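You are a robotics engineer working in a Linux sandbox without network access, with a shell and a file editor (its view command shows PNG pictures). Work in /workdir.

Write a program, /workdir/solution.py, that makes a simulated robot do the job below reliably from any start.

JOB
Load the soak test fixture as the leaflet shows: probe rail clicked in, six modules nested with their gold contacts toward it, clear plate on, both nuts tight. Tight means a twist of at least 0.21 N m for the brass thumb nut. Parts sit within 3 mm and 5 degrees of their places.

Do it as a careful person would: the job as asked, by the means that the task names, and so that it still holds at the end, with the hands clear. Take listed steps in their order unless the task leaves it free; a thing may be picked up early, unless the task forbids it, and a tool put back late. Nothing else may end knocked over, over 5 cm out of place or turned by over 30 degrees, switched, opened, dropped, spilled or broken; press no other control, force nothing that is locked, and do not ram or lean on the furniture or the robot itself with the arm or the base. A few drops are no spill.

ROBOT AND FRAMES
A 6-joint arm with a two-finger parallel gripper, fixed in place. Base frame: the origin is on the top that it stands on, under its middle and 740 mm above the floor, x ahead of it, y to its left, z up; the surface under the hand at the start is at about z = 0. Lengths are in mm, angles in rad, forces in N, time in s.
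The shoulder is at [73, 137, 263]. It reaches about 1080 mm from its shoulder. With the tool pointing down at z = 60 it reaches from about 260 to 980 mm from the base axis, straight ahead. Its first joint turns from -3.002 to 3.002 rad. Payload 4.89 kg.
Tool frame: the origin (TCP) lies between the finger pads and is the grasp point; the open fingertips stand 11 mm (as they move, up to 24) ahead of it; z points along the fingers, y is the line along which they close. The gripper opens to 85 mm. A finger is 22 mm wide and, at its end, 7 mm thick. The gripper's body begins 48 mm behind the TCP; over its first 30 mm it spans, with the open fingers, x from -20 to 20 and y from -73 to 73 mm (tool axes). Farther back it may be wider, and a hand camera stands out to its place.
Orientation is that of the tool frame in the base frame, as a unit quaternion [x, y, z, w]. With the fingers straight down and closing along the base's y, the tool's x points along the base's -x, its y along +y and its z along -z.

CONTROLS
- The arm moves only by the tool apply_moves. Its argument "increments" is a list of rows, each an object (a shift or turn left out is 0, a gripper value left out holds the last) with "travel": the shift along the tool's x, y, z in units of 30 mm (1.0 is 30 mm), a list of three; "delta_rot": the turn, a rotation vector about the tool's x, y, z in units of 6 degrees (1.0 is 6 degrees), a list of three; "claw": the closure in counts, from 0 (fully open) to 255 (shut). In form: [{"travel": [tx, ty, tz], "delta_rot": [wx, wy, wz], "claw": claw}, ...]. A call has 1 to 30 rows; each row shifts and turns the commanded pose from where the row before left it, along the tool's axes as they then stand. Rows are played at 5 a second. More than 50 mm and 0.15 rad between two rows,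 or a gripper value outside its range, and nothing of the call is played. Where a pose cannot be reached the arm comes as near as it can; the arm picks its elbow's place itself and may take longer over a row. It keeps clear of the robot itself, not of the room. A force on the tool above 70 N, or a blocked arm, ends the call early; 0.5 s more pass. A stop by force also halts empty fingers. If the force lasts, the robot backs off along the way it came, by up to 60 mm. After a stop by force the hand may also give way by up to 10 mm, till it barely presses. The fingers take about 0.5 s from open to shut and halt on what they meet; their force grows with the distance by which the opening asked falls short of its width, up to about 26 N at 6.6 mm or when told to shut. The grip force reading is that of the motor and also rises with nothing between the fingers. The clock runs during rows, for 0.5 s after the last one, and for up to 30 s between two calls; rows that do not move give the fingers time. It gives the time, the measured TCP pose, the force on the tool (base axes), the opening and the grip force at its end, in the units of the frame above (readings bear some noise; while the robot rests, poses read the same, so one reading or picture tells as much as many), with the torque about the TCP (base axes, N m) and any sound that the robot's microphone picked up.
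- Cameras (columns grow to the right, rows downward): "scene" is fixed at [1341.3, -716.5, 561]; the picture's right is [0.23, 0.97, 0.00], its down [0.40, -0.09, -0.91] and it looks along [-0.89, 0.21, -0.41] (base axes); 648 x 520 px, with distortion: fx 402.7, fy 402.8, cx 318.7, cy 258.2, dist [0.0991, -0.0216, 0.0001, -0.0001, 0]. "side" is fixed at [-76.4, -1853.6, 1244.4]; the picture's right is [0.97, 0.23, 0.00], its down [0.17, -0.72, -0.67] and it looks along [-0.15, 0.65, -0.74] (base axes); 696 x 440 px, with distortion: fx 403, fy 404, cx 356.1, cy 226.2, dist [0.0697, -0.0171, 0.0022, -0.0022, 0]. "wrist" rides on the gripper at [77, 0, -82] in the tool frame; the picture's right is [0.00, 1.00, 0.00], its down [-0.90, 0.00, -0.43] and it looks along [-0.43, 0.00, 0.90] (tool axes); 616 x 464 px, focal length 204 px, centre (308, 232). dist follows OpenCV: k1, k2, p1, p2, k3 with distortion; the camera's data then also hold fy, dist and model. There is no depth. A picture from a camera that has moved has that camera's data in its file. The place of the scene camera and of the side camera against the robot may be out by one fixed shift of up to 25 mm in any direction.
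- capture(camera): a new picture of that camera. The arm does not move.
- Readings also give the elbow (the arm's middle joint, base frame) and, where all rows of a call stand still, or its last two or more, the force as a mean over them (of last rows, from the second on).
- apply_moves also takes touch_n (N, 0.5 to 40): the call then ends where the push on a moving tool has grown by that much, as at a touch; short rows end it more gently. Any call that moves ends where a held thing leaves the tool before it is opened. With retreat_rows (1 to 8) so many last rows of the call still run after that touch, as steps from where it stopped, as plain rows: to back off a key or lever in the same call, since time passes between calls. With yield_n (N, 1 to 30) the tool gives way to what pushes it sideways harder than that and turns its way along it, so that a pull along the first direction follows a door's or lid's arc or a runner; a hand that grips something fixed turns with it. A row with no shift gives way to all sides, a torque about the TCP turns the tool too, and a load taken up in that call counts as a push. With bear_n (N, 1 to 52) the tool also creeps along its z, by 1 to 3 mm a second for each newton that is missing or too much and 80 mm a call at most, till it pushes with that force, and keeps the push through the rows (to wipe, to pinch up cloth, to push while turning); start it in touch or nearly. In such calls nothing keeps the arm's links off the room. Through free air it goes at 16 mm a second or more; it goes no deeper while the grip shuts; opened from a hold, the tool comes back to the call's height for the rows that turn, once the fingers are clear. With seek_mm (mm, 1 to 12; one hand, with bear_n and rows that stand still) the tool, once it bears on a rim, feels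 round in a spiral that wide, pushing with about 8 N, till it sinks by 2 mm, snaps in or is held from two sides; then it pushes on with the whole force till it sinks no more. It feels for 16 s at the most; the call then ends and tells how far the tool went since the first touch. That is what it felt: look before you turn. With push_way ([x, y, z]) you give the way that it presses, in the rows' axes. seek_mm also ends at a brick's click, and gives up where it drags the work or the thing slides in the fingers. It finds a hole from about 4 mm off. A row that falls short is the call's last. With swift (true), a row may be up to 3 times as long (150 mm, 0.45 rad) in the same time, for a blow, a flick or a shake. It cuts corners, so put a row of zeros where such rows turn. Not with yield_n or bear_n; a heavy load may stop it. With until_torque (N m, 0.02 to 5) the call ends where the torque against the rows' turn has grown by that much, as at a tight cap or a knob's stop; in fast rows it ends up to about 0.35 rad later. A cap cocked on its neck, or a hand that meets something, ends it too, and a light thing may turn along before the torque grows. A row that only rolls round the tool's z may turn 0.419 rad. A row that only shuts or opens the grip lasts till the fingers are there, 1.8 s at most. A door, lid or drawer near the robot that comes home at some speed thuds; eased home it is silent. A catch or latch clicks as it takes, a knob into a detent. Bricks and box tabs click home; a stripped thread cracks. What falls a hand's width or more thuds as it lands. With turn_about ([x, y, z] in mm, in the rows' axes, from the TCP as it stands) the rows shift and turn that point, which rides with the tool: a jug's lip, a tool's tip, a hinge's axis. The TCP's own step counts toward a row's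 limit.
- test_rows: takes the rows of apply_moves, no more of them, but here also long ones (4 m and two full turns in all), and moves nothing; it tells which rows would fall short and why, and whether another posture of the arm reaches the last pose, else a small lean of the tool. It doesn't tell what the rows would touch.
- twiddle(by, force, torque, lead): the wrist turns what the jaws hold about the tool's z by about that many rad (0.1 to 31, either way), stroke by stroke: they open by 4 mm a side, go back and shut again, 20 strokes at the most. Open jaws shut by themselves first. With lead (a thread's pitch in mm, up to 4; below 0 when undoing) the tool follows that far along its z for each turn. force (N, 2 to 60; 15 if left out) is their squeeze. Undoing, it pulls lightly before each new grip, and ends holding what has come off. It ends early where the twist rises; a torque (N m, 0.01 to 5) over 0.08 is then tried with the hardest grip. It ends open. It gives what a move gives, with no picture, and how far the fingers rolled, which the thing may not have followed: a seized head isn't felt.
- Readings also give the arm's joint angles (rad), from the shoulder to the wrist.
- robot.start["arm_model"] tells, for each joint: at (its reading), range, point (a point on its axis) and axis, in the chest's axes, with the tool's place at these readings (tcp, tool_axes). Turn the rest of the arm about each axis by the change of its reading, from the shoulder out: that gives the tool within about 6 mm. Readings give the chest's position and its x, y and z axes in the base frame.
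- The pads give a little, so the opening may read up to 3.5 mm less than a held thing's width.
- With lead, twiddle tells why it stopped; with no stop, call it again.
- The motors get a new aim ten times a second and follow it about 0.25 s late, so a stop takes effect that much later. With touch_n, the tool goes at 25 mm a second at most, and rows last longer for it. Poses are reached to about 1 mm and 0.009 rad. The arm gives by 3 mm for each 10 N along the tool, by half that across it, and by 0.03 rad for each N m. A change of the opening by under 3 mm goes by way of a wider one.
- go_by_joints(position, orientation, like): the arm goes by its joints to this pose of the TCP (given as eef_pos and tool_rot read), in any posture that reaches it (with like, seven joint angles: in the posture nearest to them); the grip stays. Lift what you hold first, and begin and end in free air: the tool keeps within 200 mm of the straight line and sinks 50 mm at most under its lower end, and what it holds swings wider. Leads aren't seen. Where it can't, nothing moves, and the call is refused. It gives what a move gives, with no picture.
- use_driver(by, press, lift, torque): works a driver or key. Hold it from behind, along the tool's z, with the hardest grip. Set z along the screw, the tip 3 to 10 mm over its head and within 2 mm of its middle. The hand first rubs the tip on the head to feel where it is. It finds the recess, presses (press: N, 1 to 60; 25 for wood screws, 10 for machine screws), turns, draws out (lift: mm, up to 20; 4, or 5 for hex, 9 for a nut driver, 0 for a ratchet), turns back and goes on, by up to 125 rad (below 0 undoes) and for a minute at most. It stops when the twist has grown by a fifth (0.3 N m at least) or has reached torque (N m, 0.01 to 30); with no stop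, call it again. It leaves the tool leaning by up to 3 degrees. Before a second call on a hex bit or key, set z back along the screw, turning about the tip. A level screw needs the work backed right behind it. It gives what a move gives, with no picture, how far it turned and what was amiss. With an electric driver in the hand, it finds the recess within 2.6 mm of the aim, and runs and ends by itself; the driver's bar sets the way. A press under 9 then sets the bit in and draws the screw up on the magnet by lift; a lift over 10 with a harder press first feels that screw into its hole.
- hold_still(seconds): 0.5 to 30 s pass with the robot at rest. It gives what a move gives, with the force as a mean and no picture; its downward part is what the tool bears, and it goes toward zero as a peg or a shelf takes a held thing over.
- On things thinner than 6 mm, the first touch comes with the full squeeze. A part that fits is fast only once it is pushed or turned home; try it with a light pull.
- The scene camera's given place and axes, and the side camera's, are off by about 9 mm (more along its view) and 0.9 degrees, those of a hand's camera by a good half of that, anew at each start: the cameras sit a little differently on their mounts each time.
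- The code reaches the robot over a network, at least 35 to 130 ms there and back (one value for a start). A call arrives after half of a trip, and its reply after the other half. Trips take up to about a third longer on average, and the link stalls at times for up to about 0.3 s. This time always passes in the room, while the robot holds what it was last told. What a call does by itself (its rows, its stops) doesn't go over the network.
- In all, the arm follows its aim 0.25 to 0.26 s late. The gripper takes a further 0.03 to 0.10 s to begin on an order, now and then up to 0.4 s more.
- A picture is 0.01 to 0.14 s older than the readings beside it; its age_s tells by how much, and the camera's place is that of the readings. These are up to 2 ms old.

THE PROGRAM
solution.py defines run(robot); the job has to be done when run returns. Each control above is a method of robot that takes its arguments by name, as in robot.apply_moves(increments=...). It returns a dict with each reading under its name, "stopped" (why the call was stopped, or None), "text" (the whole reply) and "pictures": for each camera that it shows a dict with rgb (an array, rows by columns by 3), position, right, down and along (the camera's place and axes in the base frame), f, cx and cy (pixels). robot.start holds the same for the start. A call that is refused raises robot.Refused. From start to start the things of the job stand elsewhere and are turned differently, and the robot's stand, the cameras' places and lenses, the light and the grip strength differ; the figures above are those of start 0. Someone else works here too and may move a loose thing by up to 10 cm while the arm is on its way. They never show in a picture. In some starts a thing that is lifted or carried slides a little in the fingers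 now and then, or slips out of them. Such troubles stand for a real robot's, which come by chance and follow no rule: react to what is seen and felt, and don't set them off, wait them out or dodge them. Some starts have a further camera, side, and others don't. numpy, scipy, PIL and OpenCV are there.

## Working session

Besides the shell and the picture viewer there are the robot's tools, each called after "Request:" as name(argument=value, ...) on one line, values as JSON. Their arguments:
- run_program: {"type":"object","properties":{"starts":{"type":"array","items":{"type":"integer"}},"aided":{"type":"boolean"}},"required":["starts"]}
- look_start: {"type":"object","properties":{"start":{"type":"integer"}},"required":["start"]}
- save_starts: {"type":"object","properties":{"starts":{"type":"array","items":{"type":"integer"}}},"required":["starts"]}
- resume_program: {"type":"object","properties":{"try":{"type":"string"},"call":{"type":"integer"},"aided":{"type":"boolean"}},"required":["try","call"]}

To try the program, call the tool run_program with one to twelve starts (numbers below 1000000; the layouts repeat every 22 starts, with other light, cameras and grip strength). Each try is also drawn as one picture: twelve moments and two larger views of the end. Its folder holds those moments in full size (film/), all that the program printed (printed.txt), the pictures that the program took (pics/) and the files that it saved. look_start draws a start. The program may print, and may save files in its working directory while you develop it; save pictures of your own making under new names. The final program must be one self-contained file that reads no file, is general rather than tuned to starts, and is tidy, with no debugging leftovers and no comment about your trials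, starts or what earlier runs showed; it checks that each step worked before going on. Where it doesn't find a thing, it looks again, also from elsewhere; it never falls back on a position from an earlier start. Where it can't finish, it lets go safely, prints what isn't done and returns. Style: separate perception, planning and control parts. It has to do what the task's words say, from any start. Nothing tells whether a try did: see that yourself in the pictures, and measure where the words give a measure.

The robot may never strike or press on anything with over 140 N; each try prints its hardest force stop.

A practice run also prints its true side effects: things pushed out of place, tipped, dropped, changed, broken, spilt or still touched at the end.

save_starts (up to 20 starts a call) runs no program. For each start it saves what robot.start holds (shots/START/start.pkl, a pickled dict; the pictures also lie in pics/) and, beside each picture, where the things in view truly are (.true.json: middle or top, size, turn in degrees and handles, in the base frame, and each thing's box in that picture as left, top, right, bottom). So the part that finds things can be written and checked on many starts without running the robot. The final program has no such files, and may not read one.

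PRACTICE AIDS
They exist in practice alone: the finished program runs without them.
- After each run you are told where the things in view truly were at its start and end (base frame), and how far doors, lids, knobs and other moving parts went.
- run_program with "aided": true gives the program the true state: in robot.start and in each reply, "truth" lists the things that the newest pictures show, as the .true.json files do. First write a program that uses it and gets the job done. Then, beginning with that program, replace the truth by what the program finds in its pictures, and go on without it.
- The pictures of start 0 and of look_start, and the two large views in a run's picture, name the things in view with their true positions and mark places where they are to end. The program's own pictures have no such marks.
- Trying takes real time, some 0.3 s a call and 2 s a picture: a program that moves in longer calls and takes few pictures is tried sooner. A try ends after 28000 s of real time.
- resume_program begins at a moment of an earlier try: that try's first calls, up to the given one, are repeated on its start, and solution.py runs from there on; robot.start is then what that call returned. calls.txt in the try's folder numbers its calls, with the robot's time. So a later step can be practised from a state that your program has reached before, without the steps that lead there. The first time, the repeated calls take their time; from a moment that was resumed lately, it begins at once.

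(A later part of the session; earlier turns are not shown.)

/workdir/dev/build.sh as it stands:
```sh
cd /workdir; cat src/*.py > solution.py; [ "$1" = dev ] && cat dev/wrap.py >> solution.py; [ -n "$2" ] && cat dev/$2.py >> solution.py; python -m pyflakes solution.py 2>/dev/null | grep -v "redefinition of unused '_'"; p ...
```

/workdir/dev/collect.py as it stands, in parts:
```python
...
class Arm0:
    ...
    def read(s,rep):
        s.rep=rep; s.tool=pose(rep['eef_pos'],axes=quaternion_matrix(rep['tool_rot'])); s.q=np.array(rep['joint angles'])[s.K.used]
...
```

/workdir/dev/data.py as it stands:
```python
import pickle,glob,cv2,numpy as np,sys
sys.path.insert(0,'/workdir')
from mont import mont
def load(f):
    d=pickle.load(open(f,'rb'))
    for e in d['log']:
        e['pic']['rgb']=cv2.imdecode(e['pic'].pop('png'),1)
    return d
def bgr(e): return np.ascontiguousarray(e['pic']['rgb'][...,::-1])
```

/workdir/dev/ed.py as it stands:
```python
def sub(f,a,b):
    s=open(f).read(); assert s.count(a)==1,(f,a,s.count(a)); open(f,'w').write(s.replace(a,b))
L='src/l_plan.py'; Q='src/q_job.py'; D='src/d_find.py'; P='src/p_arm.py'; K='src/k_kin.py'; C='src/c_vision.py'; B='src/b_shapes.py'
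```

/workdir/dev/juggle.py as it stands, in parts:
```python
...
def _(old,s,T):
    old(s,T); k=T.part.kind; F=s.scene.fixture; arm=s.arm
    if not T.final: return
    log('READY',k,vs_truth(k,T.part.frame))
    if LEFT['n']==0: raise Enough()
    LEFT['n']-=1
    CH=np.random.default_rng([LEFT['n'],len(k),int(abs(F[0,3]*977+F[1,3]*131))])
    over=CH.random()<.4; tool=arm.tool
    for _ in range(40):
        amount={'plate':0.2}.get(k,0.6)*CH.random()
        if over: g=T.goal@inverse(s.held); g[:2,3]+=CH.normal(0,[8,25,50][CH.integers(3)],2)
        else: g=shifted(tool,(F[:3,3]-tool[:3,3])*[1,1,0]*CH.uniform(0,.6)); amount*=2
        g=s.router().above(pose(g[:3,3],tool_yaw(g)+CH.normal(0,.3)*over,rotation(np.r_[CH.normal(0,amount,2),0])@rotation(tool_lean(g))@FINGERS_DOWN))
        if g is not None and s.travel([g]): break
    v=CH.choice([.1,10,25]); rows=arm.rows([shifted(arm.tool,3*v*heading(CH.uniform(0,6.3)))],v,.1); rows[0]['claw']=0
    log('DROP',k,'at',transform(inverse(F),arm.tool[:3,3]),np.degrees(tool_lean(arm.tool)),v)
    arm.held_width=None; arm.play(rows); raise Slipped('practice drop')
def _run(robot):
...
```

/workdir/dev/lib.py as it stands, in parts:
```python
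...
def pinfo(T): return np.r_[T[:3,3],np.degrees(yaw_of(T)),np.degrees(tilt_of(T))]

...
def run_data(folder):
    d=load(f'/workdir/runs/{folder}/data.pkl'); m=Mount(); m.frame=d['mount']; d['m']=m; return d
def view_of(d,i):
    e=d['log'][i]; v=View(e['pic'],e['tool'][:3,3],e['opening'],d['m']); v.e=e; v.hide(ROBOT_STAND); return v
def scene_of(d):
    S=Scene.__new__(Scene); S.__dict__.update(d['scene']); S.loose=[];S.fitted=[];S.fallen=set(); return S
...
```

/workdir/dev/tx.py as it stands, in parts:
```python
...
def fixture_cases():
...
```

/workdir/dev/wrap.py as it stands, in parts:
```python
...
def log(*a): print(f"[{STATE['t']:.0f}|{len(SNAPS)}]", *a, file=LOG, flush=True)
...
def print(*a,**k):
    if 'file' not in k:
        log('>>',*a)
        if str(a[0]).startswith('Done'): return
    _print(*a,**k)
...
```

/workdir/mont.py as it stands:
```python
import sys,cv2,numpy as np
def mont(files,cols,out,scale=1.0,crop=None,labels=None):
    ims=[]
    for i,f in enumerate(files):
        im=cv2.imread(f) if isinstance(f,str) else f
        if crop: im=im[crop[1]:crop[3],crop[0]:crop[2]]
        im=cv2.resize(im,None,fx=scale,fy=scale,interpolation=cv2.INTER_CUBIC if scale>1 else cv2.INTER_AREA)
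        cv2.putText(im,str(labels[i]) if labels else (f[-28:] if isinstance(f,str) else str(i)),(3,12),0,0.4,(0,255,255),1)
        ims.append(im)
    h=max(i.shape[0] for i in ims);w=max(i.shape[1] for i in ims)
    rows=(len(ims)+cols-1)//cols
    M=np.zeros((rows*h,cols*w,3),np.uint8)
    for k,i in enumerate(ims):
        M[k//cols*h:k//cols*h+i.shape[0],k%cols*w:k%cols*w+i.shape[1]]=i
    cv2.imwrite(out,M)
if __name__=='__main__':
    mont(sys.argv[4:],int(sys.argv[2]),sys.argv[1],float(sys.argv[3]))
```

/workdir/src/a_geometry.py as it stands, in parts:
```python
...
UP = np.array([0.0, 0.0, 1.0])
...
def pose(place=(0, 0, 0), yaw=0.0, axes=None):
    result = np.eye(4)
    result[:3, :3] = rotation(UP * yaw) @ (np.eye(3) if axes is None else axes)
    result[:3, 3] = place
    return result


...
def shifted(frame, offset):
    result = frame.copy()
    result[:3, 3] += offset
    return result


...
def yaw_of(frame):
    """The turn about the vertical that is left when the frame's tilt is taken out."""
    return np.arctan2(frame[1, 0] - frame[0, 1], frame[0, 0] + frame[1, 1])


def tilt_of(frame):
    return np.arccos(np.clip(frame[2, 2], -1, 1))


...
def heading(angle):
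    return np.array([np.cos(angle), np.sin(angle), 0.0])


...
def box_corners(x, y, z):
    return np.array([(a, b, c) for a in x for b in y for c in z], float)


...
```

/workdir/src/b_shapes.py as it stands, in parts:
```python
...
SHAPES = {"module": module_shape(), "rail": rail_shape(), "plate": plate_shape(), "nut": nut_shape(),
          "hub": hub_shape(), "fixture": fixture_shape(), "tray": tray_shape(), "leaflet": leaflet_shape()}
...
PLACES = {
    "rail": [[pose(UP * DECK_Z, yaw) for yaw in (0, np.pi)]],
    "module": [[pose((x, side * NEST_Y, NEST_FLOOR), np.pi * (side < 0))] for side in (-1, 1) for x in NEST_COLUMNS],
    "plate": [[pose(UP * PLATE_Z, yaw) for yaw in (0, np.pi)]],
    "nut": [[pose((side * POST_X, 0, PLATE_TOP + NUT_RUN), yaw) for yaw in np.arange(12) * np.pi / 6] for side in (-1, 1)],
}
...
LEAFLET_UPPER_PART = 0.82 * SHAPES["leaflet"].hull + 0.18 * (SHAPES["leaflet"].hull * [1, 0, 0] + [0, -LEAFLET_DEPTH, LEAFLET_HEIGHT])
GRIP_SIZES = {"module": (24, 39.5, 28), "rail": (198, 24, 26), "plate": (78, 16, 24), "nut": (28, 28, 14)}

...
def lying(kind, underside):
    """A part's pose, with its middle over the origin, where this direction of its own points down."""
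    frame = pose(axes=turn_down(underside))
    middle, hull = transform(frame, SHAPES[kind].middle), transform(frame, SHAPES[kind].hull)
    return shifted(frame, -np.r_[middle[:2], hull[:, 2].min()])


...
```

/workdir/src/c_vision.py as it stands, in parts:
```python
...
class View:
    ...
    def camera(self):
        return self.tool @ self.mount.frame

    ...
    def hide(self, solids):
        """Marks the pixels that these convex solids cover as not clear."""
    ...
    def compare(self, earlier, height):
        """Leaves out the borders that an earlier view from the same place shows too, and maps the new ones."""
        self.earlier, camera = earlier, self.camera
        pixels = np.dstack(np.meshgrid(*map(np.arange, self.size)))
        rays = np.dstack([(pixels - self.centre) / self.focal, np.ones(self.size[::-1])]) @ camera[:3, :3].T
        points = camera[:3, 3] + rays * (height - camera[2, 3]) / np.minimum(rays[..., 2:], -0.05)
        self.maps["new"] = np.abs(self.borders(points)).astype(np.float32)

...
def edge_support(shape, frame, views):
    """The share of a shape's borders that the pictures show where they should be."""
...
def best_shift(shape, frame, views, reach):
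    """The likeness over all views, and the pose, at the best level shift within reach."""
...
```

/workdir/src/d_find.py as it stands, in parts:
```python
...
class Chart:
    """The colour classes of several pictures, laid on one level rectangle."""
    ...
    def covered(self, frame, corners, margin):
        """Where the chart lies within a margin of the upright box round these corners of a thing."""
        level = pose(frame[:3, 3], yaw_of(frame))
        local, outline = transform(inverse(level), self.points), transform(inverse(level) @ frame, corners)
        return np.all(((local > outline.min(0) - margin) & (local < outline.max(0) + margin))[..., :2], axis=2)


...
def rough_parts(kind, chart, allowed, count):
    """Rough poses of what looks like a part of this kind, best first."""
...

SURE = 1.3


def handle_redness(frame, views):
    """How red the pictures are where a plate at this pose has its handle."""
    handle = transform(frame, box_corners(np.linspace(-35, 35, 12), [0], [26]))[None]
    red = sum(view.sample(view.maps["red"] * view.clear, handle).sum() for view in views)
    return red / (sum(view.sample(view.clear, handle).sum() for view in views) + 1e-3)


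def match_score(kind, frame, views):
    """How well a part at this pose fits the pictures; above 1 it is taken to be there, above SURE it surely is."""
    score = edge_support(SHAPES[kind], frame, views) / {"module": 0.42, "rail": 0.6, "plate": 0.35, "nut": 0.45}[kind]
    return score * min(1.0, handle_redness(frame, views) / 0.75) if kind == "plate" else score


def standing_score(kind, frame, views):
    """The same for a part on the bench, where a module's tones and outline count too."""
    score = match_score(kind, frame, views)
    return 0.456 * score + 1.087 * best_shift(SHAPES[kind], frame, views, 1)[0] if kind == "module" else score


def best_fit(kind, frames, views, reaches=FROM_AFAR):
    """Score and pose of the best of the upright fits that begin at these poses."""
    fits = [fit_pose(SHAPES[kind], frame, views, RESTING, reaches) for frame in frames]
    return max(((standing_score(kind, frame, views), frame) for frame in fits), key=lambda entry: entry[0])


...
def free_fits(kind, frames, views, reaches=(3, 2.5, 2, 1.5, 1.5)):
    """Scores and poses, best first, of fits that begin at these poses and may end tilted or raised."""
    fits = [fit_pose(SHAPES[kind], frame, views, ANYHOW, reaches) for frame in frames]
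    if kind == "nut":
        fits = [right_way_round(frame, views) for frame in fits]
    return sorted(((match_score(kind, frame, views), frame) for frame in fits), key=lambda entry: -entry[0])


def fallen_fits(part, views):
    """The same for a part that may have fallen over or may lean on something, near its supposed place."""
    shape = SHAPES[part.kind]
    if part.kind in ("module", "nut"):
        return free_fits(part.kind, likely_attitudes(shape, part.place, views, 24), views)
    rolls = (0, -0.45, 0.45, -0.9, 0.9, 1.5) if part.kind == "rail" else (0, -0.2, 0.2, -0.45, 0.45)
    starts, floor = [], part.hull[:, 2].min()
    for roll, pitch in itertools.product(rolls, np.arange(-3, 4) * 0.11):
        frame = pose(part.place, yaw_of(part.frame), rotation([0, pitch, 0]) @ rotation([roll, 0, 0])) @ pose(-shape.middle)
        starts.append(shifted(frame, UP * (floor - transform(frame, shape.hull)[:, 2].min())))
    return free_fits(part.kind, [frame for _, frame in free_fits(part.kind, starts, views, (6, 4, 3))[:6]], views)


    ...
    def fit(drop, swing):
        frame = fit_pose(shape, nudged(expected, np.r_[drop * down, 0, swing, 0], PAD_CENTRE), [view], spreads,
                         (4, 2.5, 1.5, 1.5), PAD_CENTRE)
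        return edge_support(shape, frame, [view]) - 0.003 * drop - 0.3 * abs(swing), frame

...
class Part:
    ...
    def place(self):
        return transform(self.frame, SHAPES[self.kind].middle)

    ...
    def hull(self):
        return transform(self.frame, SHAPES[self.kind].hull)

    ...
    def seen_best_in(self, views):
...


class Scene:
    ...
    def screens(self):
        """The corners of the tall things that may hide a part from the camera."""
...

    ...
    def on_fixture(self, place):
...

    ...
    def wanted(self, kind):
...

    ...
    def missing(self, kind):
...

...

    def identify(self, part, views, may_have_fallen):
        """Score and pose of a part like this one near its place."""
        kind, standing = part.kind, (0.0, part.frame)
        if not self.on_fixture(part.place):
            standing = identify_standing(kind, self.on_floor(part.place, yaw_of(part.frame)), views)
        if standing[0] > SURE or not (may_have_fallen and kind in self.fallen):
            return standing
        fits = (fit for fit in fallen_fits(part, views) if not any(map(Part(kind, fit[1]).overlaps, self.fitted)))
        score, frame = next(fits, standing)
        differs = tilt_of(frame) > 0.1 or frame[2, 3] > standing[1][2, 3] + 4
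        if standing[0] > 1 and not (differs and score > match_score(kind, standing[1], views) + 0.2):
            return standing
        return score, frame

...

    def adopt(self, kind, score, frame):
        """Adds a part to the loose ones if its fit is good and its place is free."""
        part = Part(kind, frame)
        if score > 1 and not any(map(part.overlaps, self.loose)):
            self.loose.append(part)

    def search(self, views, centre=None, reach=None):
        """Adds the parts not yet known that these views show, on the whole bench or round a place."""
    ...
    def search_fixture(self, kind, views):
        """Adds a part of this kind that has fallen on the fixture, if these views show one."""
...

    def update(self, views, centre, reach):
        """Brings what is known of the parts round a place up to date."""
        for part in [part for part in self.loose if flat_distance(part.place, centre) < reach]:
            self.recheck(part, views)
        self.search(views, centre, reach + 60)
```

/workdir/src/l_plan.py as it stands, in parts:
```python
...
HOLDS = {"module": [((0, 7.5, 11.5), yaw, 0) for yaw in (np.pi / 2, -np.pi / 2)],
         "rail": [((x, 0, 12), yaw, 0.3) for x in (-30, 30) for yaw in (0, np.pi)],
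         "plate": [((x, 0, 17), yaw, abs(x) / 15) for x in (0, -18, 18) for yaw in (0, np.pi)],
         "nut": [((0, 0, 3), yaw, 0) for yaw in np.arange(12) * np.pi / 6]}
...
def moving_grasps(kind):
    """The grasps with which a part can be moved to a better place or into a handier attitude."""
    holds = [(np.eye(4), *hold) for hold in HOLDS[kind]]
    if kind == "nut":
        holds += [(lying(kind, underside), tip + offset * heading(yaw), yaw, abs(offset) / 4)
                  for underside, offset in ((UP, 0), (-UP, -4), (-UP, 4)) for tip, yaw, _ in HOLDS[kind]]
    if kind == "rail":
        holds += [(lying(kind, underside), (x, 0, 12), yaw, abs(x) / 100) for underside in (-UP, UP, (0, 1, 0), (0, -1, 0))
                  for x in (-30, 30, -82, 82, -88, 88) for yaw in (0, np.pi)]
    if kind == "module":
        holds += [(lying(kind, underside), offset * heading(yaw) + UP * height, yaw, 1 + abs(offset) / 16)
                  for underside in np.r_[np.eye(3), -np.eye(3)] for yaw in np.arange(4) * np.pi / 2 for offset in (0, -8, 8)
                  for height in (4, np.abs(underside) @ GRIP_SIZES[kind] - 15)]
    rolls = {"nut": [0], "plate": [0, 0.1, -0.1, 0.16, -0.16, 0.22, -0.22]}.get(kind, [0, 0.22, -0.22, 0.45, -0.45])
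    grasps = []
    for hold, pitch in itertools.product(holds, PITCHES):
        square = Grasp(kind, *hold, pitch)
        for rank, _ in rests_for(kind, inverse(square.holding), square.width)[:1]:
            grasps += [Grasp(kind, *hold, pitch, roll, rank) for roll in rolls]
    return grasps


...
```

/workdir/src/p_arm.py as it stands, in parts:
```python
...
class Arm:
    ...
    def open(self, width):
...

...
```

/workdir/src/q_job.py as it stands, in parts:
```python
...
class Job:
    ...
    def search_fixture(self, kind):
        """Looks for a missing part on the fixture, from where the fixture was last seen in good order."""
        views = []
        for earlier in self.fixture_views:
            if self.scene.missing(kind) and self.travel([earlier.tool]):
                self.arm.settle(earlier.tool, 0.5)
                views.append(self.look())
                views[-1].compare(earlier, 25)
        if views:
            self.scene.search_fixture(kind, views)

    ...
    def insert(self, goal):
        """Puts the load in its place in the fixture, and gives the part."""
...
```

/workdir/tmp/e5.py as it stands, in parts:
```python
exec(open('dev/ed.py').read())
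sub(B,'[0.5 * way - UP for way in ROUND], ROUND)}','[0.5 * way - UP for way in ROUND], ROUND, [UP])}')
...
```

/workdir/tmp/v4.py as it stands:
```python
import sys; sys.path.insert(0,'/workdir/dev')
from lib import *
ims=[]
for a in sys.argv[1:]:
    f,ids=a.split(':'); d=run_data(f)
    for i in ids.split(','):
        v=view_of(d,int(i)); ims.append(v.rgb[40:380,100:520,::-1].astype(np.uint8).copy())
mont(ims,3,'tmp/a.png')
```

```bash
cd /workdir; cat > dev/jl.sh <<'E'
# compact juggle log: jl.sh folder
grep "DROP\|>>\|CHOOSE\|fallen\|READY\|BAD\|thud" runs/$1/log.txt | grep -v "practice drop" | tr -s ' ' | sed 's/\[ /[/g; s/ \]/]/g; s/Trying again: //; s/CHOOSE //; s/RELOCATE/->/; s/TRUTH d/T/; s/ open [0-9.]*//; s/\([0-9]\)\.[0-9]*/\1/g; s/dyaw [-0-9]* //' | awk '{k=$0; sub(/^[^ ]* /,"",k); if(k!=p) print; p=k}' | cut -c1-${2:-130}
E
for s in 70 72; do echo == $s; bash dev/jl.sh 034_start$s; done
```

```text
== 70
[89|18] nut [432 -163 0 0 0] final lean [0 0] T[0 0 0] tilt 0
[105|19] READY nut T[0 0 0] tilt 0
[107|19] DROP nut at [-112 -10 123] [-16 -2 0] 0
[109|19] ! thud [367, -284, 124] 84 
[127|22] fallen [-135 -14 28 -66 178] T[-0 -0 0] tilt 180 missing 0
[161|28] >> there is no way to take the nut.
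[176|32] nut [345 -289 27 40 177] -> [290 -384 14 85 90] lean [-0 57] T[-0 -0 -0] tilt 180
[234|37] nut [291 -383 13 86 89] -> [287 -389 3 -176 26] lean [-0 29] T[-0 0 -0] tilt 90
[257|37] >> the part slipped out of the fingers.
[271|40] fallen [-343 -35 11 58 177] T[-2 0 -2] tilt 180 missing 0
[299|44] nut [139 -311 13 70 177] -> [287 -384 14 115 90] lean [0 57] T[-0 0 -0] tilt 180
[361|49] nut [288 -382 14 114 90] -> [287 -389 3 166 26] lean [-0 30] T[-0 -0 -0] tilt 90
[409|52] nut [288 -388 0 163 0] final lean [0 0] T[0 -0 0] tilt 0
[424|53] READY nut T[0 -0 0] tilt 0
[427|53] DROP nut at [-96 -57 102] [52 -15 -0] 25
[432|53] ! thud, thud [396, -364, 139] 85 
[482|60] fallen missing 1
[504|64] nut [778 -122 0 2 0] final lean [0 0] T[0 0 0] tilt 0
[520|65] READY nut T[0 0 0] tilt 0
[522|65] DROP nut at [244 122 99] [-19 32 0] 0
[590|72] fallen [127 133 -16 -147 28] T[-12 -5 -17] tilt 0 [89 114 0 -114 0] TRUTH d[-0 -0 0] dyaw -0 tilt 0 missing 1
[623|78] module [569 -160 0 -113 0] -> [809 -70 0 -68 0] lean [0 0] T[-0 -0 0] tilt 0
[693|84] nut [621 -134 -0 -171 4] final lean [0 4] T[-0 -0 -0] tilt 0
[710|84] READY nut T[-0 -0 -0] tilt 0
[713|84] DROP nut at [-104 -1 109] [-0 -43 0] 0
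[756|91] fallen [-91 23 27 97 89] T[-1 2 -0] tilt 90 missing 1
[795|99] >> there is no way to take the nut.
[1038|151] >> FAILED nut the nut could not be put in
[1047|153] rail [455 -408 0 159 0] final lean [0 0] T[0 -0 0] tilt 0
[1066|154] READY rail T[0 -0 0] tilt 0
[1069|154] DROP rail at [-22 52 114] [-3 -2 0] 25
[1128|161] fallen [-43 -1 40 166 106] T[0 -0 0] tilt 106 missing 0
[1171|167] rail [437 -276 40 166 107] -> [296 -402 99 118 90] lean [-4 31] T[0 -0 0] tilt 106
[1195|167] >> the part slipped out of the fingers.
[1264|174] fallen [-26 32 22 167 0] T[0 -0 0] tilt 180 missing 0
[1316|182] rail [453 -242 22 167 0] final lean [-0 -0] T[0 -0 0] tilt 180
[1331|182] READY rail T[0 -0 0] tilt 180
[1335|182] DROP rail at [1 11 133] [74 31 0] 0
[1347|185] fallen [-57 186 0 111 0] T[-0 0 0] tilt 0 missing 0
[1375|191] rail [422 -88 0 111 0] final lean [0 0] T[0 0 0] tilt 0
[1391|192] READY rail T[0 0 0] tilt 0
[1391|192] >> OK rail
[1414|195] plate [154 -495 0 100 0] final lean [0 0] T[0 -0 3] tilt 0
[1433|196] READY plate T[0 -0 3] tilt 0
[1436|196] DROP plate at [-273 -184 232] [8 7 0] 10
[1438|196] ! thud [176, -462, 231] 85 
[1451|199] fallen [-307 -108 0 93 0] T[0 0 3] tilt 0 [-525 -363 1 4 53] TRUTH d[-441 -363 -15] dyaw -0 tilt 0 missing 0
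[1494|203] plate [173 -383 0 93 0] final lean [0 0] T[0 0 3] tilt 0
[1512|204] READY plate T[0 0 3] tilt 0
[1513|204] DROP plate at [-273 -96 138] [4 -10 0] 10
[1531|207] fallen [-275 -96 0 101 0] T[-0 0 3] tilt 0 missing 0
[1555|211] plate [204 -371 0 101 0] final lean [0 0] T[-0 0 3] tilt 0
[1570|212] READY plate T[-0 0 3] tilt 0
[1570|212] >> OK plate
== 72
[90|18] nut [505 -128 0 -9 0] final lean [0 0] T[0 0 0] tilt 0
[106|19] READY nut T[0 0 0] tilt 0
[107|19] DROP nut at [23 141 100] [0 -10 0] 0
[127|22] fallen [97 109 0 4 0] T[0 -0 0] tilt 0 missing 0
[140|26] nut [577 -165 0 9 0] final lean [0 0] T[0 -0 0] tilt 0
[154|27] READY nut T[0 -0 0] tilt 0
[158|27] DROP nut at [54 60 106] [-43 69 0] 25
[212|34] fallen [35 52 19 -20 29] T[0 -0 0] tilt 28 missing 0
[249|40] >> there is no way to take the nut.
[670|124] >> FAILED nut the nut could not be put in
[679|126] rail [269 -404 0 7 0] final lean [0 0] T[-0 -0 0] tilt 0
[699|127] READY rail T[-0 -0 0] tilt 0
[702|127] DROP rail at [25 -8 106] [-0 1 -0] 10
[712|130] fallen [-104 -202 18 2 51] T[-110 -184 -11] tilt 77 missing 0
[774|136] >> there is no way to take the rail.
[1541|224] >> FAILED rail the rail could not be put in
[1614|232] plate [170 -265 0 -0 0] final lean [0 15] T[-0 -0 3] tilt 0
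[1627|233] grip 0 18 F [0 -0 0] BAD
[1628|233] >> the fingers missed the plate.
[1666|237] plate [183 -166 0 0 0] final lean [-0 45] T[0 0 3] tilt 0
[1698|238] READY plate T[0 0 3] tilt 0
[1701|238] DROP plate at [-14 -9 127] [5 50 -0] 25
[1748|245] fallen [-35 -10 56 -2 6] T[0 -0 3] tilt 7 missing 0
[1809|251] plate [444 -286 56 -3 6] final lean [5 4] T[0 -0 4] tilt 7
[1829|251] READY plate T[0 -0 4] tilt 7
[1830|251] DROP plate at [-20 -10 140] [7 -4 -0] 25
[1876|258] fallen [-21 -3 55 -2 7] T[-0 -1 3] tilt 7 missing 0
[1948|266] plate [458 -278 56 -2 6] final lean [5 4] T[-0 -0 4] tilt 7
[1966|266] READY plate T[-0 -0 4] tilt 7
[1966|266] >> OK plate
```

```bash
cd /workdir; export OMP_NUM_THREADS=1 OPENBLAS_NUM_THREADS=1; bash dev/jl.sh 034_start69 | tail -9;  cat > tmp/r3.py <<'E'
import sys; sys.path.insert(0,'/workdir/dev')
from lib import *
for a in sys.argv[1:]:
    f,kind,ids=a.split(':'); ids=[int(i) for i in ids.split(',')]
    d=run_data(f); S=scene_of(d); S.fallen={kind}; V=[view_of(d,i) for i in ids]
    for v in V: v.hide(S.screens())
    t=[t for v in V for t in v.e['truth'] if kind in t['name']][0]; print(f,[v.e['tag'][-1] for v in V],t['centre'],t['yaw'],t['tilt'])
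    ident=S.identify
    def spy(part,views,m):
        t0=time.time(); s,fr=ident(part,views,m); print('  from',part.place,round(np.degrees(yaw_of(part.frame))),'->',round(s,2),pinfo(fr),'err',Part(kind,fr).place-t['centre'],len(views),'%.1fs'%(time.time()-t0)); return s,fr
    S.identify=spy
    S.fitted=[Part(k,pose((0,0,-500))) for k in PLACES if k!=kind for _ in PLACES[k]]
    c=np.mean([v.camera[:3,3] for v in V[:3]],0)*[1,1,0]
    S.search(V[:3],c,210); print(' fixture'); S.loose=[]; S.search_fixture(kind,V[3:] or V)
E
python tmp/r3.py 034_start72:rail:127,128,129
```

```text
[1059|114] plate [128 -295 0 141 0] final lean [0 15] T[0 -0 3] tilt 0
[1085|115] READY plate T[0 -0 3] tilt 0
[1087|115] DROP plate at [-152 -31 161] [-1 18 0] 0
[1102|118] fallen [-221 -62 0 103 0] T[0 0 3] tilt 0 missing 0
[1278|136] plate [258 -339 0 103 0] final lean [0 0] T[-0 -0 3] tilt 0
[1294|137] READY plate T[-0 -0 3] tilt 0
[1298|137] DROP plate at [87 39 131] [6 -1 0] 25
[1353|144] fallen missing 1
[1780|194] >> FAILED plate no plate was found
034_start72 ['find_fallen', 'find_fallen', 'find_fallen'] [486.0, -303.0, 38.0] 50.0 77
  from [ 510.56 -470.41   13.  ] 0 -> 0.85 [ 511.54 -464.12   12.56    3.02   56.41] err [  26.16 -171.93  -18.24] 3 10.0s
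  from [ 375.56 -473.41   13.  ] 179 -> 0.84 [ 376.61 -502.48   18.12 -176.56   97.13] err [-109.88 -186.59  -21.49] 3 8.7s
  from [ 447.56 -359.41   13.  ] 52 -> 0.96 [ 433.33 -345.04   33.32   51.51   76.53] err [-43.09 -50.29  -1.65] 3 10.1s
 fixture
  from [ 487.88 -302.86   31.  ] 49 -> 1.61 [ 476.14 -294.67   35.29   51.35   76.43] err [-0.28  0.08  0.34] 3 9.7s
```

```bash
cd /workdir; export OMP_NUM_THREADS=1 OPENBLAS_NUM_THREADS=1; python tmp/r3.py 034_start69:plate:137,138,139,140,141,142,143; python tmp/v4.py 034_start69:137,138,139,140,141,142
```

```text
034_start69 ['find_fallen', 'find_fallen', 'find_fallen', 'search_fixture', 'search_fixture', 'search_fixture', 'search_fixture'] [580.0, -206.0, 36.0] -2.0 6
  from [ 605.89 -181.01   22.  ] 0 -> 0.27 [ 606.91 -182.3    -3.07   -3.18    1.93] err [ 27.37  24.27 -17.08] 2 8.0s
  from [ 566.89 -190.01   22.  ] 15 -> 0.08 [ 568.88 -188.66   -4.26   15.86    0.56] err [-11.31  17.23 -18.26] 3 14.2s
 fixture
  from [ 580.81 -203.7    40.  ] 0 -> 0.8 [ 577.71 -206.25   21.51   -2.12    4.15] err [-0.7  -0.4   7.45] 4 18.4s
  from [ 541.8  -200.83   40.  ] 0 -> 0.16 [ 541.73 -204.13   22.56   -2.35    3.83] err [-38.22   0.4    8.51] 4 19.8s
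  from [ 550.85 -215.8    80.  ] 170 -> 0.08 [ 556.49 -210.7   128.54  173.64   38.57] err [-32.21 -15.3  109.74] 4 16.4s
  from [ 568.82 -206.74   54.  ] 0 -> 0.39 [ 570.86 -205.34   24.73   -2.38    4.34] err [-8.83 -0.98 10.67] 4 14.6s
  from [ 529.83 -209.88   54.  ] 0 -> 0.13 [ 535.04 -203.42   38.89   -2.18   11.68] err [-44.68  -1.86  24.43] 4 16.3s
  from [ 565.84 -212.75   68.  ] 0 -> 0.15 [ 572.9  -214.41   90.79   -2.37   22.31] err [-15.45  -8.09  75.15] 4 13.1s
```

View /workdir/tmp/a.png

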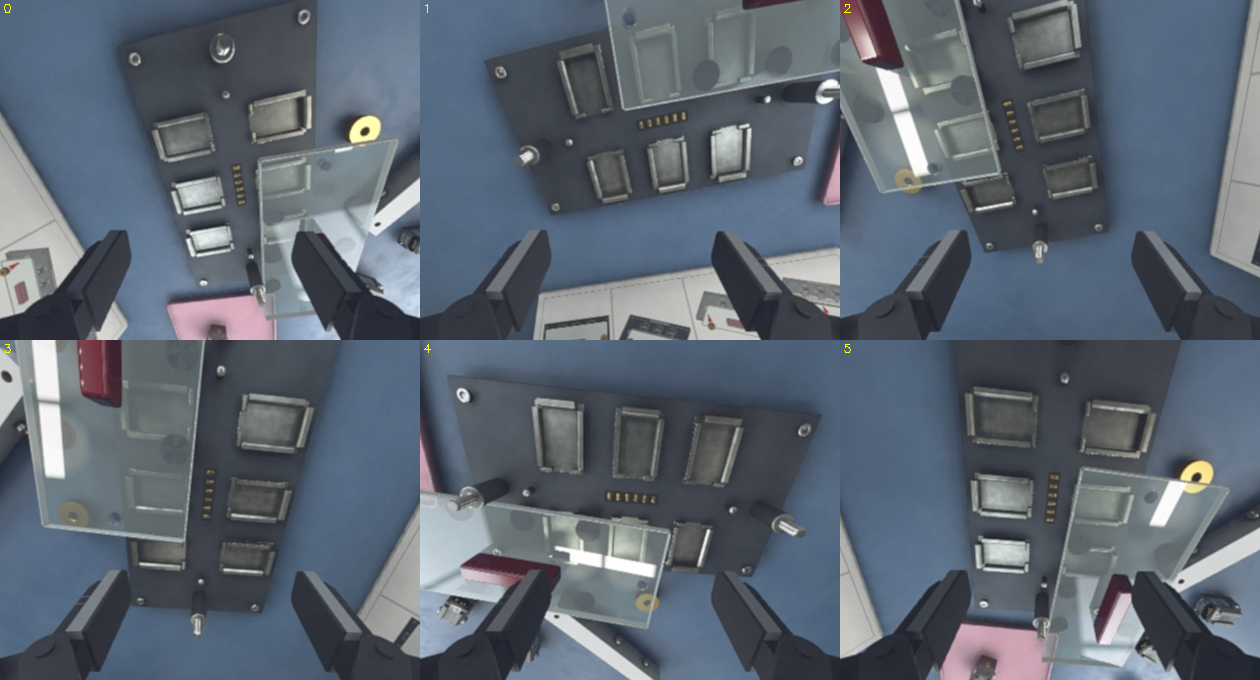

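```bash
cd /workdir; export OMP_NUM_THREADS=1 OPENBLAS_NUM_THREADS=1; cat > tmp/e6.py <<'E'
exec(open('dev/ed.py').read())
sub(D,'''{"module": 0.42, "rail": 0.6, "plate": 0.35, "nut": 0.45}[kind]''','''{"module": 0.42, "rail": 0.7, "plate": 0.35, "nut": 0.45}[kind]''')
sub(D,'''    """The same for a part on the bench, where a module's tones and outline count too."""
    score = match_score(kind, frame, views)
    return 0.456 * score + 1.087 * best_shift(SHAPES[kind], frame, views, 1)[0] if kind == "module" else score
''','''    """The same for a part that stands on the bench, where less evidence will do and a module's tones count too."""
    score = match_score(kind, frame, views)
    if kind == "module":
        return 0.456 * score + 1.087 * best_shift(SHAPES[kind], frame, views, 1)[0]
    return 1.15 * score if kind == "rail" else score
''')
sub(D,'''    return free_fits(part.kind, [frame for _, frame in free_fits(part.kind, starts, views, (6, 4, 3))[:6]], views)
''','''    coarse = free_fits(part.kind, starts, views, (6, 4, 3))[:5]
    return free_fits(part.kind, [shifted(frame, UP * rise) for _, frame in coarse for rise in (0, -7, 7)], views)
''')
sub(D,'''        fits = (fit for fit in fallen_fits(part, views) if not any(map(Part(kind, fit[1]).overlaps, self.fitted)))
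        score, frame = next(fits, standing)
''','''        score, frame = next((fit for fit in fallen_fits(part, views) if self.has_room(Part(kind, fit[1]))), standing)
''')
sub(D,'''    def identify(self, part, views, may_have_fallen):''','''    def has_room(self, part):
        return part.hull[:, 2].min() > -5 and not any(map(part.overlaps, self.fitted))

    def identify(self, part, views, may_have_fallen):''')
s=open(D).read()
a=s.index('    def adopt('); b=s.index('    def update(')
s=s[:a]+'''    def guesses(self, kind, views, chart):
        """Parts at rough poses where a chart seems to show this kind on the bench, then where fallen ones may lie."""
        allowed = chart.covered(self.fixture, box_corners(*self.bench.T, [0]), -12)
        allowed &= ~chart.covered(self.fixture, SHAPES["fixture"].hull, 5)
        if self.leaflet is not None:
            allowed &= ~chart.covered(self.leaflet, SHAPES["leaflet"].hull, 0)
        for part in self.loose:
            allowed &= ~chart.covered(part.frame, SHAPES[part.kind].hull, 5)
        yield from (Part(kind, rough) for rough in rough_parts(kind, chart, allowed, self.missing(kind) + 2))
        if kind in self.fallen and (kind != "module" or "new" in chart.maps):
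            for floor in (18, 58, 32, 46):
                chart = Chart(views, self.fixture, (280, 220), 3, floor + 1.5 * SHAPES[kind].middle[2])
                allowed = chart.covered(self.fixture, SHAPES["fixture"].hull, 12)
                yield from (Part(kind, shifted(rough, UP * floor)) for rough in rough_parts(kind, chart, allowed, 2))

    def search(self, views, centre=None, reach=None):
        """Adds the parts not yet known that these views show, on the whole bench or round a place."""
        if centre is None:
            chart = Chart(views, self.fixture @ pose((*self.bench.mean(0), 0)), np.ptp(self.bench, axis=0) / 2, 4, 20)
        else:
            chart = Chart(views, pose(centre), (reach, reach), 3, 20)
        for kind in ("plate", "rail", "nut", "module"):
            single, fits = len(PLACES[kind]) == 1, []
            if not self.wanted(kind) or (single and not self.missing(kind)):
                continue
            for guess in self.guesses(kind, views, chart):
                lost = self.missing(kind) > sum(score > SURE for score, _ in fits)
                if (lost or guess.stands) and guess.seen_best_in(views):
                    fits.append(self.identify(guess, guess.seen_best_in(views), lost))
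            for score, frame in sorted(fits, key=lambda entry: -entry[0]):
                part = Part(kind, frame)
                if score > 1 and not any(map(part.overlaps, self.loose)) and (self.missing(kind) or (part.stands and not single)):
                    self.loose.append(part)

'''+s[b:]
open(D,'w').write(s)
sub(Q,'''            self.scene.search_fixture(kind, views)''','''            self.scene.search(views, self.scene.fixture[:3, 3], 200)''')
sub(L,'''        holds += [(lying(kind, underside), tip + offset * heading(yaw), yaw, abs(offset) / 4)
                  for underside, offset in ((UP, 0), (-UP, -4), (-UP, 4)) for tip, yaw, _ in HOLDS[kind]]
''','''        holds += [(lying(kind, underside), offset * heading(yaw) + UP * height, yaw, abs(offset) / 4 + (height - 3) / 2)
                  for underside, offset, height in ((UP, 0, 3), (UP, 0, 5.5), (-UP, -4, 3), (-UP, 4, 3), (-UP, 0, 8))
                  for _, yaw, _ in HOLDS[kind]]
        holds += [(lying(kind, (-1, 0, 0)), UP * (9, 17)[k % 2], k * np.pi / 2, 1) for k in range(4)]
''')
sub(B,'"nut": (28, 28, 14)}','"nut": (28, 28, 12.5)}')
s=open('tmp/r3.py').read().replace("S.search_fixture(kind,V[3:] or V)","V[3:] and S.search(V[3:],S.fixture[:3,3],200); print([pinfo(p.frame) for p in S.loose])").replace("print(' fixture')","print([pinfo(p.frame) for p in S.loose],' fixture')")
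open('tmp/r3.py','w').write(s)
E
python tmp/e6.py; python tmp/r3.py 034_start69:plate:137,138,139,140,141,142,143 034_start72:rail:127,128,129; cat dev/bx.py
```

```text
034_start69 ['find_fallen', 'find_fallen', 'find_fallen', 'search_fixture', 'search_fixture', 'search_fixture', 'search_fixture'] [580.0, -206.0, 36.0] -2.0 6
  from [ 605.89 -181.01   22.  ] 0 -> 0.27 [ 606.91 -182.3    -3.07   -3.18    1.93] err [ 27.37  24.27 -17.08] 2 10.7s
  from [ 566.89 -190.01   22.  ] 15 -> 0.08 [ 568.88 -188.66   -4.26   15.86    0.56] err [-11.31  17.23 -18.26] 3 17.9s
  from [ 586.8  -200.68   40.  ] 0 -> 0.34 [ 580.24 -206.23   31.5     0.42    3.71] err [ 1.59  0.22 17.45] 2 11.1s
  from [ 547.81 -203.81   40.  ] 0 -> 0.14 [ 551.02 -205.05   25.6    -1.62    3.87] err [-30.33   1.55  11.55] 3 16.5s
  from [ 577.83 -209.71   54.  ] 0 -> 0.62 [ 579.05 -207.25   31.04   -3.14    6.03] err [-0.12 -3.4  16.92] 2 9.6s
[]  fixture
  from [ 577.06 -190.05   22.  ] 162 -> 0.1 [ 576.32 -189.35   -7.56  163.04    0.76] err [ -3.95  16.75 -21.57] 3 18.5s
  from [ 625.06 -202.05   22.  ] 170 -> 0.16 [ 627.08 -202.04    6.92  172.45    8.3 ] err [46.16  0.92 -7.31] 3 14.8s
  from [ 580.81 -203.7    40.  ] 0 -> 0.83 [ 577.17 -206.23   18.46   -2.      6.08] err [-0.5  -0.19  4.34] 4 20.6s
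  from [ 541.8  -200.83   40.  ] 0 -> 0.24 [ 538.44 -204.76   24.7    -1.92    4.22] err [-39.94   1.1   10.64] 4 22.6s
  from [ 550.85 -215.8    80.  ] 170 -> 0.08 [ 556.49 -210.7   128.54  173.64   38.57] err [-32.21 -15.3  109.74] 4 20.8s
  from [ 568.82 -206.74   54.  ] 0 -> 0.39 [ 570.86 -205.34   24.73   -2.38    4.34] err [-8.83 -0.98 10.67] 4 21.8s
  from [ 529.83 -209.88   54.  ] 0 -> 0.13 [ 535.04 -203.42   38.89   -2.18   11.68] err [-44.68  -1.86  24.43] 4 22.7s
  from [ 565.84 -212.75   68.  ] 0 -> 0.19 [ 571.29 -213.78   97.09   -2.79   24.84] err [-17.95  -7.6   81.05] 4 17.9s
[]
034_start72 ['find_fallen', 'find_fallen', 'find_fallen'] [486.0, -303.0, 38.0] 50.0 77
  from [ 510.56 -470.41   13.  ] 0 -> 0.75 [ 514.36 -481.8     6.69    3.03   36.1 ] err [  28.81 -186.44  -20.81] 3 9.7s
  from [ 375.56 -473.41   13.  ] 179 -> 0.88 [ 376.38 -481.98   15.53  176.84   29.94] err [-108.93 -185.43  -11.21] 3 10.6s
  from [ 447.56 -359.41   13.  ] 52 -> 0.82 [ 433.33 -345.04   33.32   51.51   76.53] err [-43.09 -50.29  -1.65] 3 12.0s
  from [ 487.88 -302.86   31.  ] 49 -> 1.38 [ 476.15 -294.67   35.28   51.35   76.43] err [-0.28  0.08  0.33] 3 11.8s
[array([ 476.15, -294.67,   35.28,   51.35,   76.43])]  fixture
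[]
from tx import *
from multiprocessing import Pool
def err(p,t): return f"{np.linalg.norm(p.place-t['centre']):.0f}/{np.degrees(tilt_of(p.frame))-t['tilt']:.0f}"
def job(n):
    c=CASES[n]; V=[view_of(c['d'],i) for i in c['after']]; t=c['truth']; S=c['S']; S.fallen={'module'}; S.loose=[]; t0=time.time()
    for v,i in zip(V,c['before']): v.compare(view_of(c['d'],i),25)
    S.search_fixture('module',V); p=(S.loose+[None])[0]
    return f"{c['name']} {'T' if t else '-'} "+('none' if p is None else f"{fallen_score('module',p.frame,p.seen_best_in(V)):.2f} {err(p,t) if t else transform(inverse(S.fixture),p.place).round()}")+f' {time.time()-t0:.0f}s'
def job2(n):
    f,k,V,S=BENCH[n]; V=V[:3]; S.fallen={'module'}; t0=time.time()
    s,fr=S.identify(Part('module',S.on_floor(np.array(k[0])+[4,-4,0],0)),V,True)
    return f"b{n} {s:.2f} {err(Part('module',fr),dict(centre=k[0],tilt=k[1]))} {time.time()-t0:.0f}s"
if __name__=='__main__':
    from tf import fallen_cases
    cv2.setNumThreads(1); CASES=fixture_cases(); BENCH=fallen_cases(['024_start1','024_start11','024_start4','023_start10'])
    with Pool(2) as p:
        print(' | '.join(p.map(job,range(len(CASES)),1)),flush=True); print(' | '.join(p.map(job2,range(len(BENCH)),1)))
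```

```bash
cd /workdir; export OMP_NUM_THREADS=1 OPENBLAS_NUM_THREADS=1; cat > tmp/e7.py <<'E'
exec(open('dev/ed.py').read())
s=open(D).read()
a=s.index('def match_score('); b=s.index('def best_fit(')
s=s[:a]+'''def match_score(kind, frame, views, standing=False):
    """How well a part at this pose fits the pictures; above 1 it is taken to be there, above SURE it surely is."""
    evidence = edge_support(SHAPES[kind], frame, views)
    if kind == "module" and standing:
        evidence = (evidence + best_shift(SHAPES[kind], frame, views, 1)[0]) / 2
    if kind == "plate":
        evidence *= min(1.0, handle_redness(frame, views) / 0.75)
    return evidence / LEAST_EVIDENCE[kind][standing]


'''+s[b:]
s=s.replace('standing_score(kind, frame, views)','match_score(kind, frame, views, standing=True)')
s=s.replace('SURE = 1.3\n','''# The share of a part's borders that must show if it may lie anyhow, and if it stands on the bench.
LEAST_EVIDENCE = {"module": (0.42, 0.46), "rail": (0.7, 0.6), "plate": (0.25, 0.35), "nut": (0.45, 0.45)}
SURE = 1.3
''')
open(D,'w').write(s)
sub('dev/bx.py',"S.search_fixture('module',V); p=(S.loose+[None])[0]","S.loose=[Part('module',pose((2000+99*i,0,0))) for i in range(S.wanted('module')-1)]+[Part(k,pose((3000,300*j,0))) for j,k in enumerate(('rail','plate','nut','nut'))]; n0=len(S.loose); S.search(V,S.fixture[:3,3],200); p=(sorted(S.loose[n0:],key=lambda p:not S.on_fixture(p.place))+[None])[0]")
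sub('dev/bx.py','fallen_score','match_score')
E
python tmp/e7.py; cat dev/tx.py | head -30; cd dev; timeout 550 python bx.py 2>&1 | tail -5
```

```text
from lib import *
def fixture_cases():
    cases=[]
    for f in sorted(glob.glob('/workdir/runs/032_start*')):
        d=run_data(f.split('/')[-1]); S=scene_of(d); prev=[i for i,e in enumerate(d['log']) if e['tag']==['before']]
        S.fitted=[Part(k,fr) for k,fr in d['log'][prev[0]]['fitted']]
        known=[p.place for p in S.fitted]
        for j in range(3):
            ids=[i for i,e in enumerate(d['log']) if e['tag']==[f'after{j}']]
            if not ids: continue
            T={tuple(t['centre']):t for i in ids for t in d['log'][i]['truth'] if 'module' in t['name']}
            new=[t for t in T.values() if np.all(np.abs(transform(inverse(S.fixture),t['centre'])[:2])<(160,98)) and t['centre'][2]>18 and not any(np.linalg.norm(k-t['centre'])<6 for k in known)]
            known+=[np.array(t['centre']) for t in new]
            cases.append(dict(name=f'{f[-2:]}.{j}',d=d,S=S,before=prev,after=ids,truth=new[0] if new else None,others=list(known[len(S.fitted):len(known)-len(new)]))); prev=ids
    return cases
if __name__=='__main__':
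    for c in fixture_cases():
        t=c['truth']; print(c['name'],len(c['before']),len(c['after']),t and (transform(inverse(c['S'].fixture),t['centre']).round(),t['tilt']))
    d=load(f'/workdir/runs/{folder}/data.pkl'); m=Mount(); m.frame=d['mount']; d['m']=m; return d
  File "/workdir/dev/data.py", line 5, in load
    d=pickle.load(open(f,'rb'))
                  ~~~~^^^^^^^^
FileNotFoundError: [Errno 2] No such file or directory: '/workdir/runs/024_start11/data.pkl'
```

```bash
cd /workdir; export OMP_NUM_THREADS=1 OPENBLAS_NUM_THREADS=1; ls runs/*/data.pkl | cut -d/ -f2 | tr '\n' ' ' | sed 's/_start/:/g'; sed -i "s/fallen_cases(\['024_start1','024_start11','024_start4','023_start10'\])/fallen_cases([f for f in ['024_start1','024_start11','024_start4','023_start10'] if glob.glob(f'\/workdir\/runs\/{f}\/data.pkl')])/" dev/bx.py; cd dev; timeout 550 python bx.py 2>&1 | tail -5
```

```text
014:29 014:41 015:22 015:23 015:24 015:25 015:26 015:27 015:28 015:30 015:31 015:32 015:33 015:34 021:2 021:4 023:0 023:1 023:11 023:15 023:19 023:3 023:7 024:1 024:15 024:4 027:44 027:47 027:48 027:49 027:50 027:51 027:52 027:53 027:54 027:56 027:57 027:63 030:36 030:37 030:39 030:40 030:42 030:43 030:45 030:46 030:55 030:73 030:95 032:58 032:59 032:60 032:61 032:62 032:64 032:65 032:66 033:67 033:68 034:67 034:68 034:69 034:70 034:71 034:72 58.0 T 1.75 1/1 15s | 58.1 - 0.38 [ 52. 197.   7.] 13s | 58.2 T 1.82 1/1 14s | 59.0 T 0.17 322/-83 12s | 59.1 T 1.44 1/1 18s | 59.2 - 0.17 [177.  94.   7.] 1s | 60.0 - 1.32 [-43. 113.  21.] 10s | 60.1 T 1.51 1/1 11s | 60.2 T 1.56 1/1 11s | 61.0 T 1.79 1/0 8s | 61.1 T 1.96 1/1 13s | 61.2 T 0.24 196/-98 3s | 62.0 - 0.38 [  0. 163.   7.] 2s | 62.1 - 0.35 [  0. 163.   7.] 13s | 62.2 - 0.33 [  0. 163.   7.] 12s | 64.0 - 0.20 [-84. 176.   7.] 14s |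 64.1 T 1.83 1/0 14s | 64.2 T 1.62 1/0 15s | 65.0 T 1.82 1/1 14s | 65.1 T 1.57 1/-1 16s | 65.2 T 1.86 1/-0 15s | 66.0 T 1.78 1/-0 15s | 66.1 T 1.70 1/2 15s
b0 1.75 1/0 11s | b1 1.86 1/1 12s | b2 1.78 1/1 12s | b3 1.60 1/-2 12s | b4 1.39 0/0 12s | b5 1.73 3/19 12s | b6 1.51 1/1 12s | b7 1.57 1/-0 11s
```

```bash
cd /workdir; export OMP_NUM_THREADS=1 OPENBLAS_NUM_THREADS=1; cat > tmp/b2.py <<'E'
import sys; sys.path.insert(0,'/workdir/dev')
from tx import *
C=fixture_cases()
for c in C:
    if c['name'] not in('59.0','61.2','60.0'): continue
    V=[view_of(c['d'],i) for i in c['after']]; t=c['truth']; S=c['S']; S.fallen={'module'}
    for v,i in zip(V,c['before']): v.compare(view_of(c['d'],i),25)
    S.loose=[Part('module',pose((2000+99*i,0,0))) for i in range(S.wanted('module')-1)]+[Part(k,pose((3000,300*j,0))) for j,k in enumerate(('rail','plate','nut','nut'))]; n0=len(S.loose); S.search(V,S.fixture[:3,3],200)
    print(c['name'],t and (t['centre'],t['tilt']),[(p.kind,p.place.round(),round(np.degrees(tilt_of(p.frame)))) for p in S.loose[n0:]])
    print({(tuple(u['centre']),u['tilt']) for v in V for u in v.e['truth'] if 'module' in u['name']})
E
python tmp/b2.py
```

```text
59.0 ([537.0, 20.0, 23.0], 83) [('nut', array([593., 337.,   7.]), 0), ('module', array([537.,  20.,  24.]), 83)]
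{((754.0, 293.0, 18.0), 0), ((705.0, 100.0, 14.0), 0), ((926.0, 413.0, 14.0), 0), ((522.0, 72.0, 30.0), 0), ((537.0, 20.0, 23.0), 83), ((703.0, 189.0, 14.0), 0)}
60.0 None [('module', array([ 436., -162.,   21.]), 91)]
{((436.0, -162.0, 20.0), 90), ((512.0, -26.0, 14.0), 0), ((360.0, -377.0, 14.0), 0), ((713.0, -436.0, 14.0), 0), ((831.0, -360.0, 18.0), 0), ((420.0, -317.0, 30.0), 0)}
61.2 ([457.0, 163.0, 33.0], 98) [('nut', array([538., -13.,   7.]), 0), ('module', array([444., 239.,  14.]), 0)]
{((480.0, 82.0, 30.0), 0), ((457.0, 163.0, 33.0), 98), ((419.0, 83.0, 30.0), 0), ((547.0, 110.0, 56.0), 6), ((444.0, 239.0, 14.0), 0), ((540.0, 83.0, 30.0), 0)}
```

```bash
cd /workdir; bash dev/build.sh dev
```

```text
2114 solution.py
```

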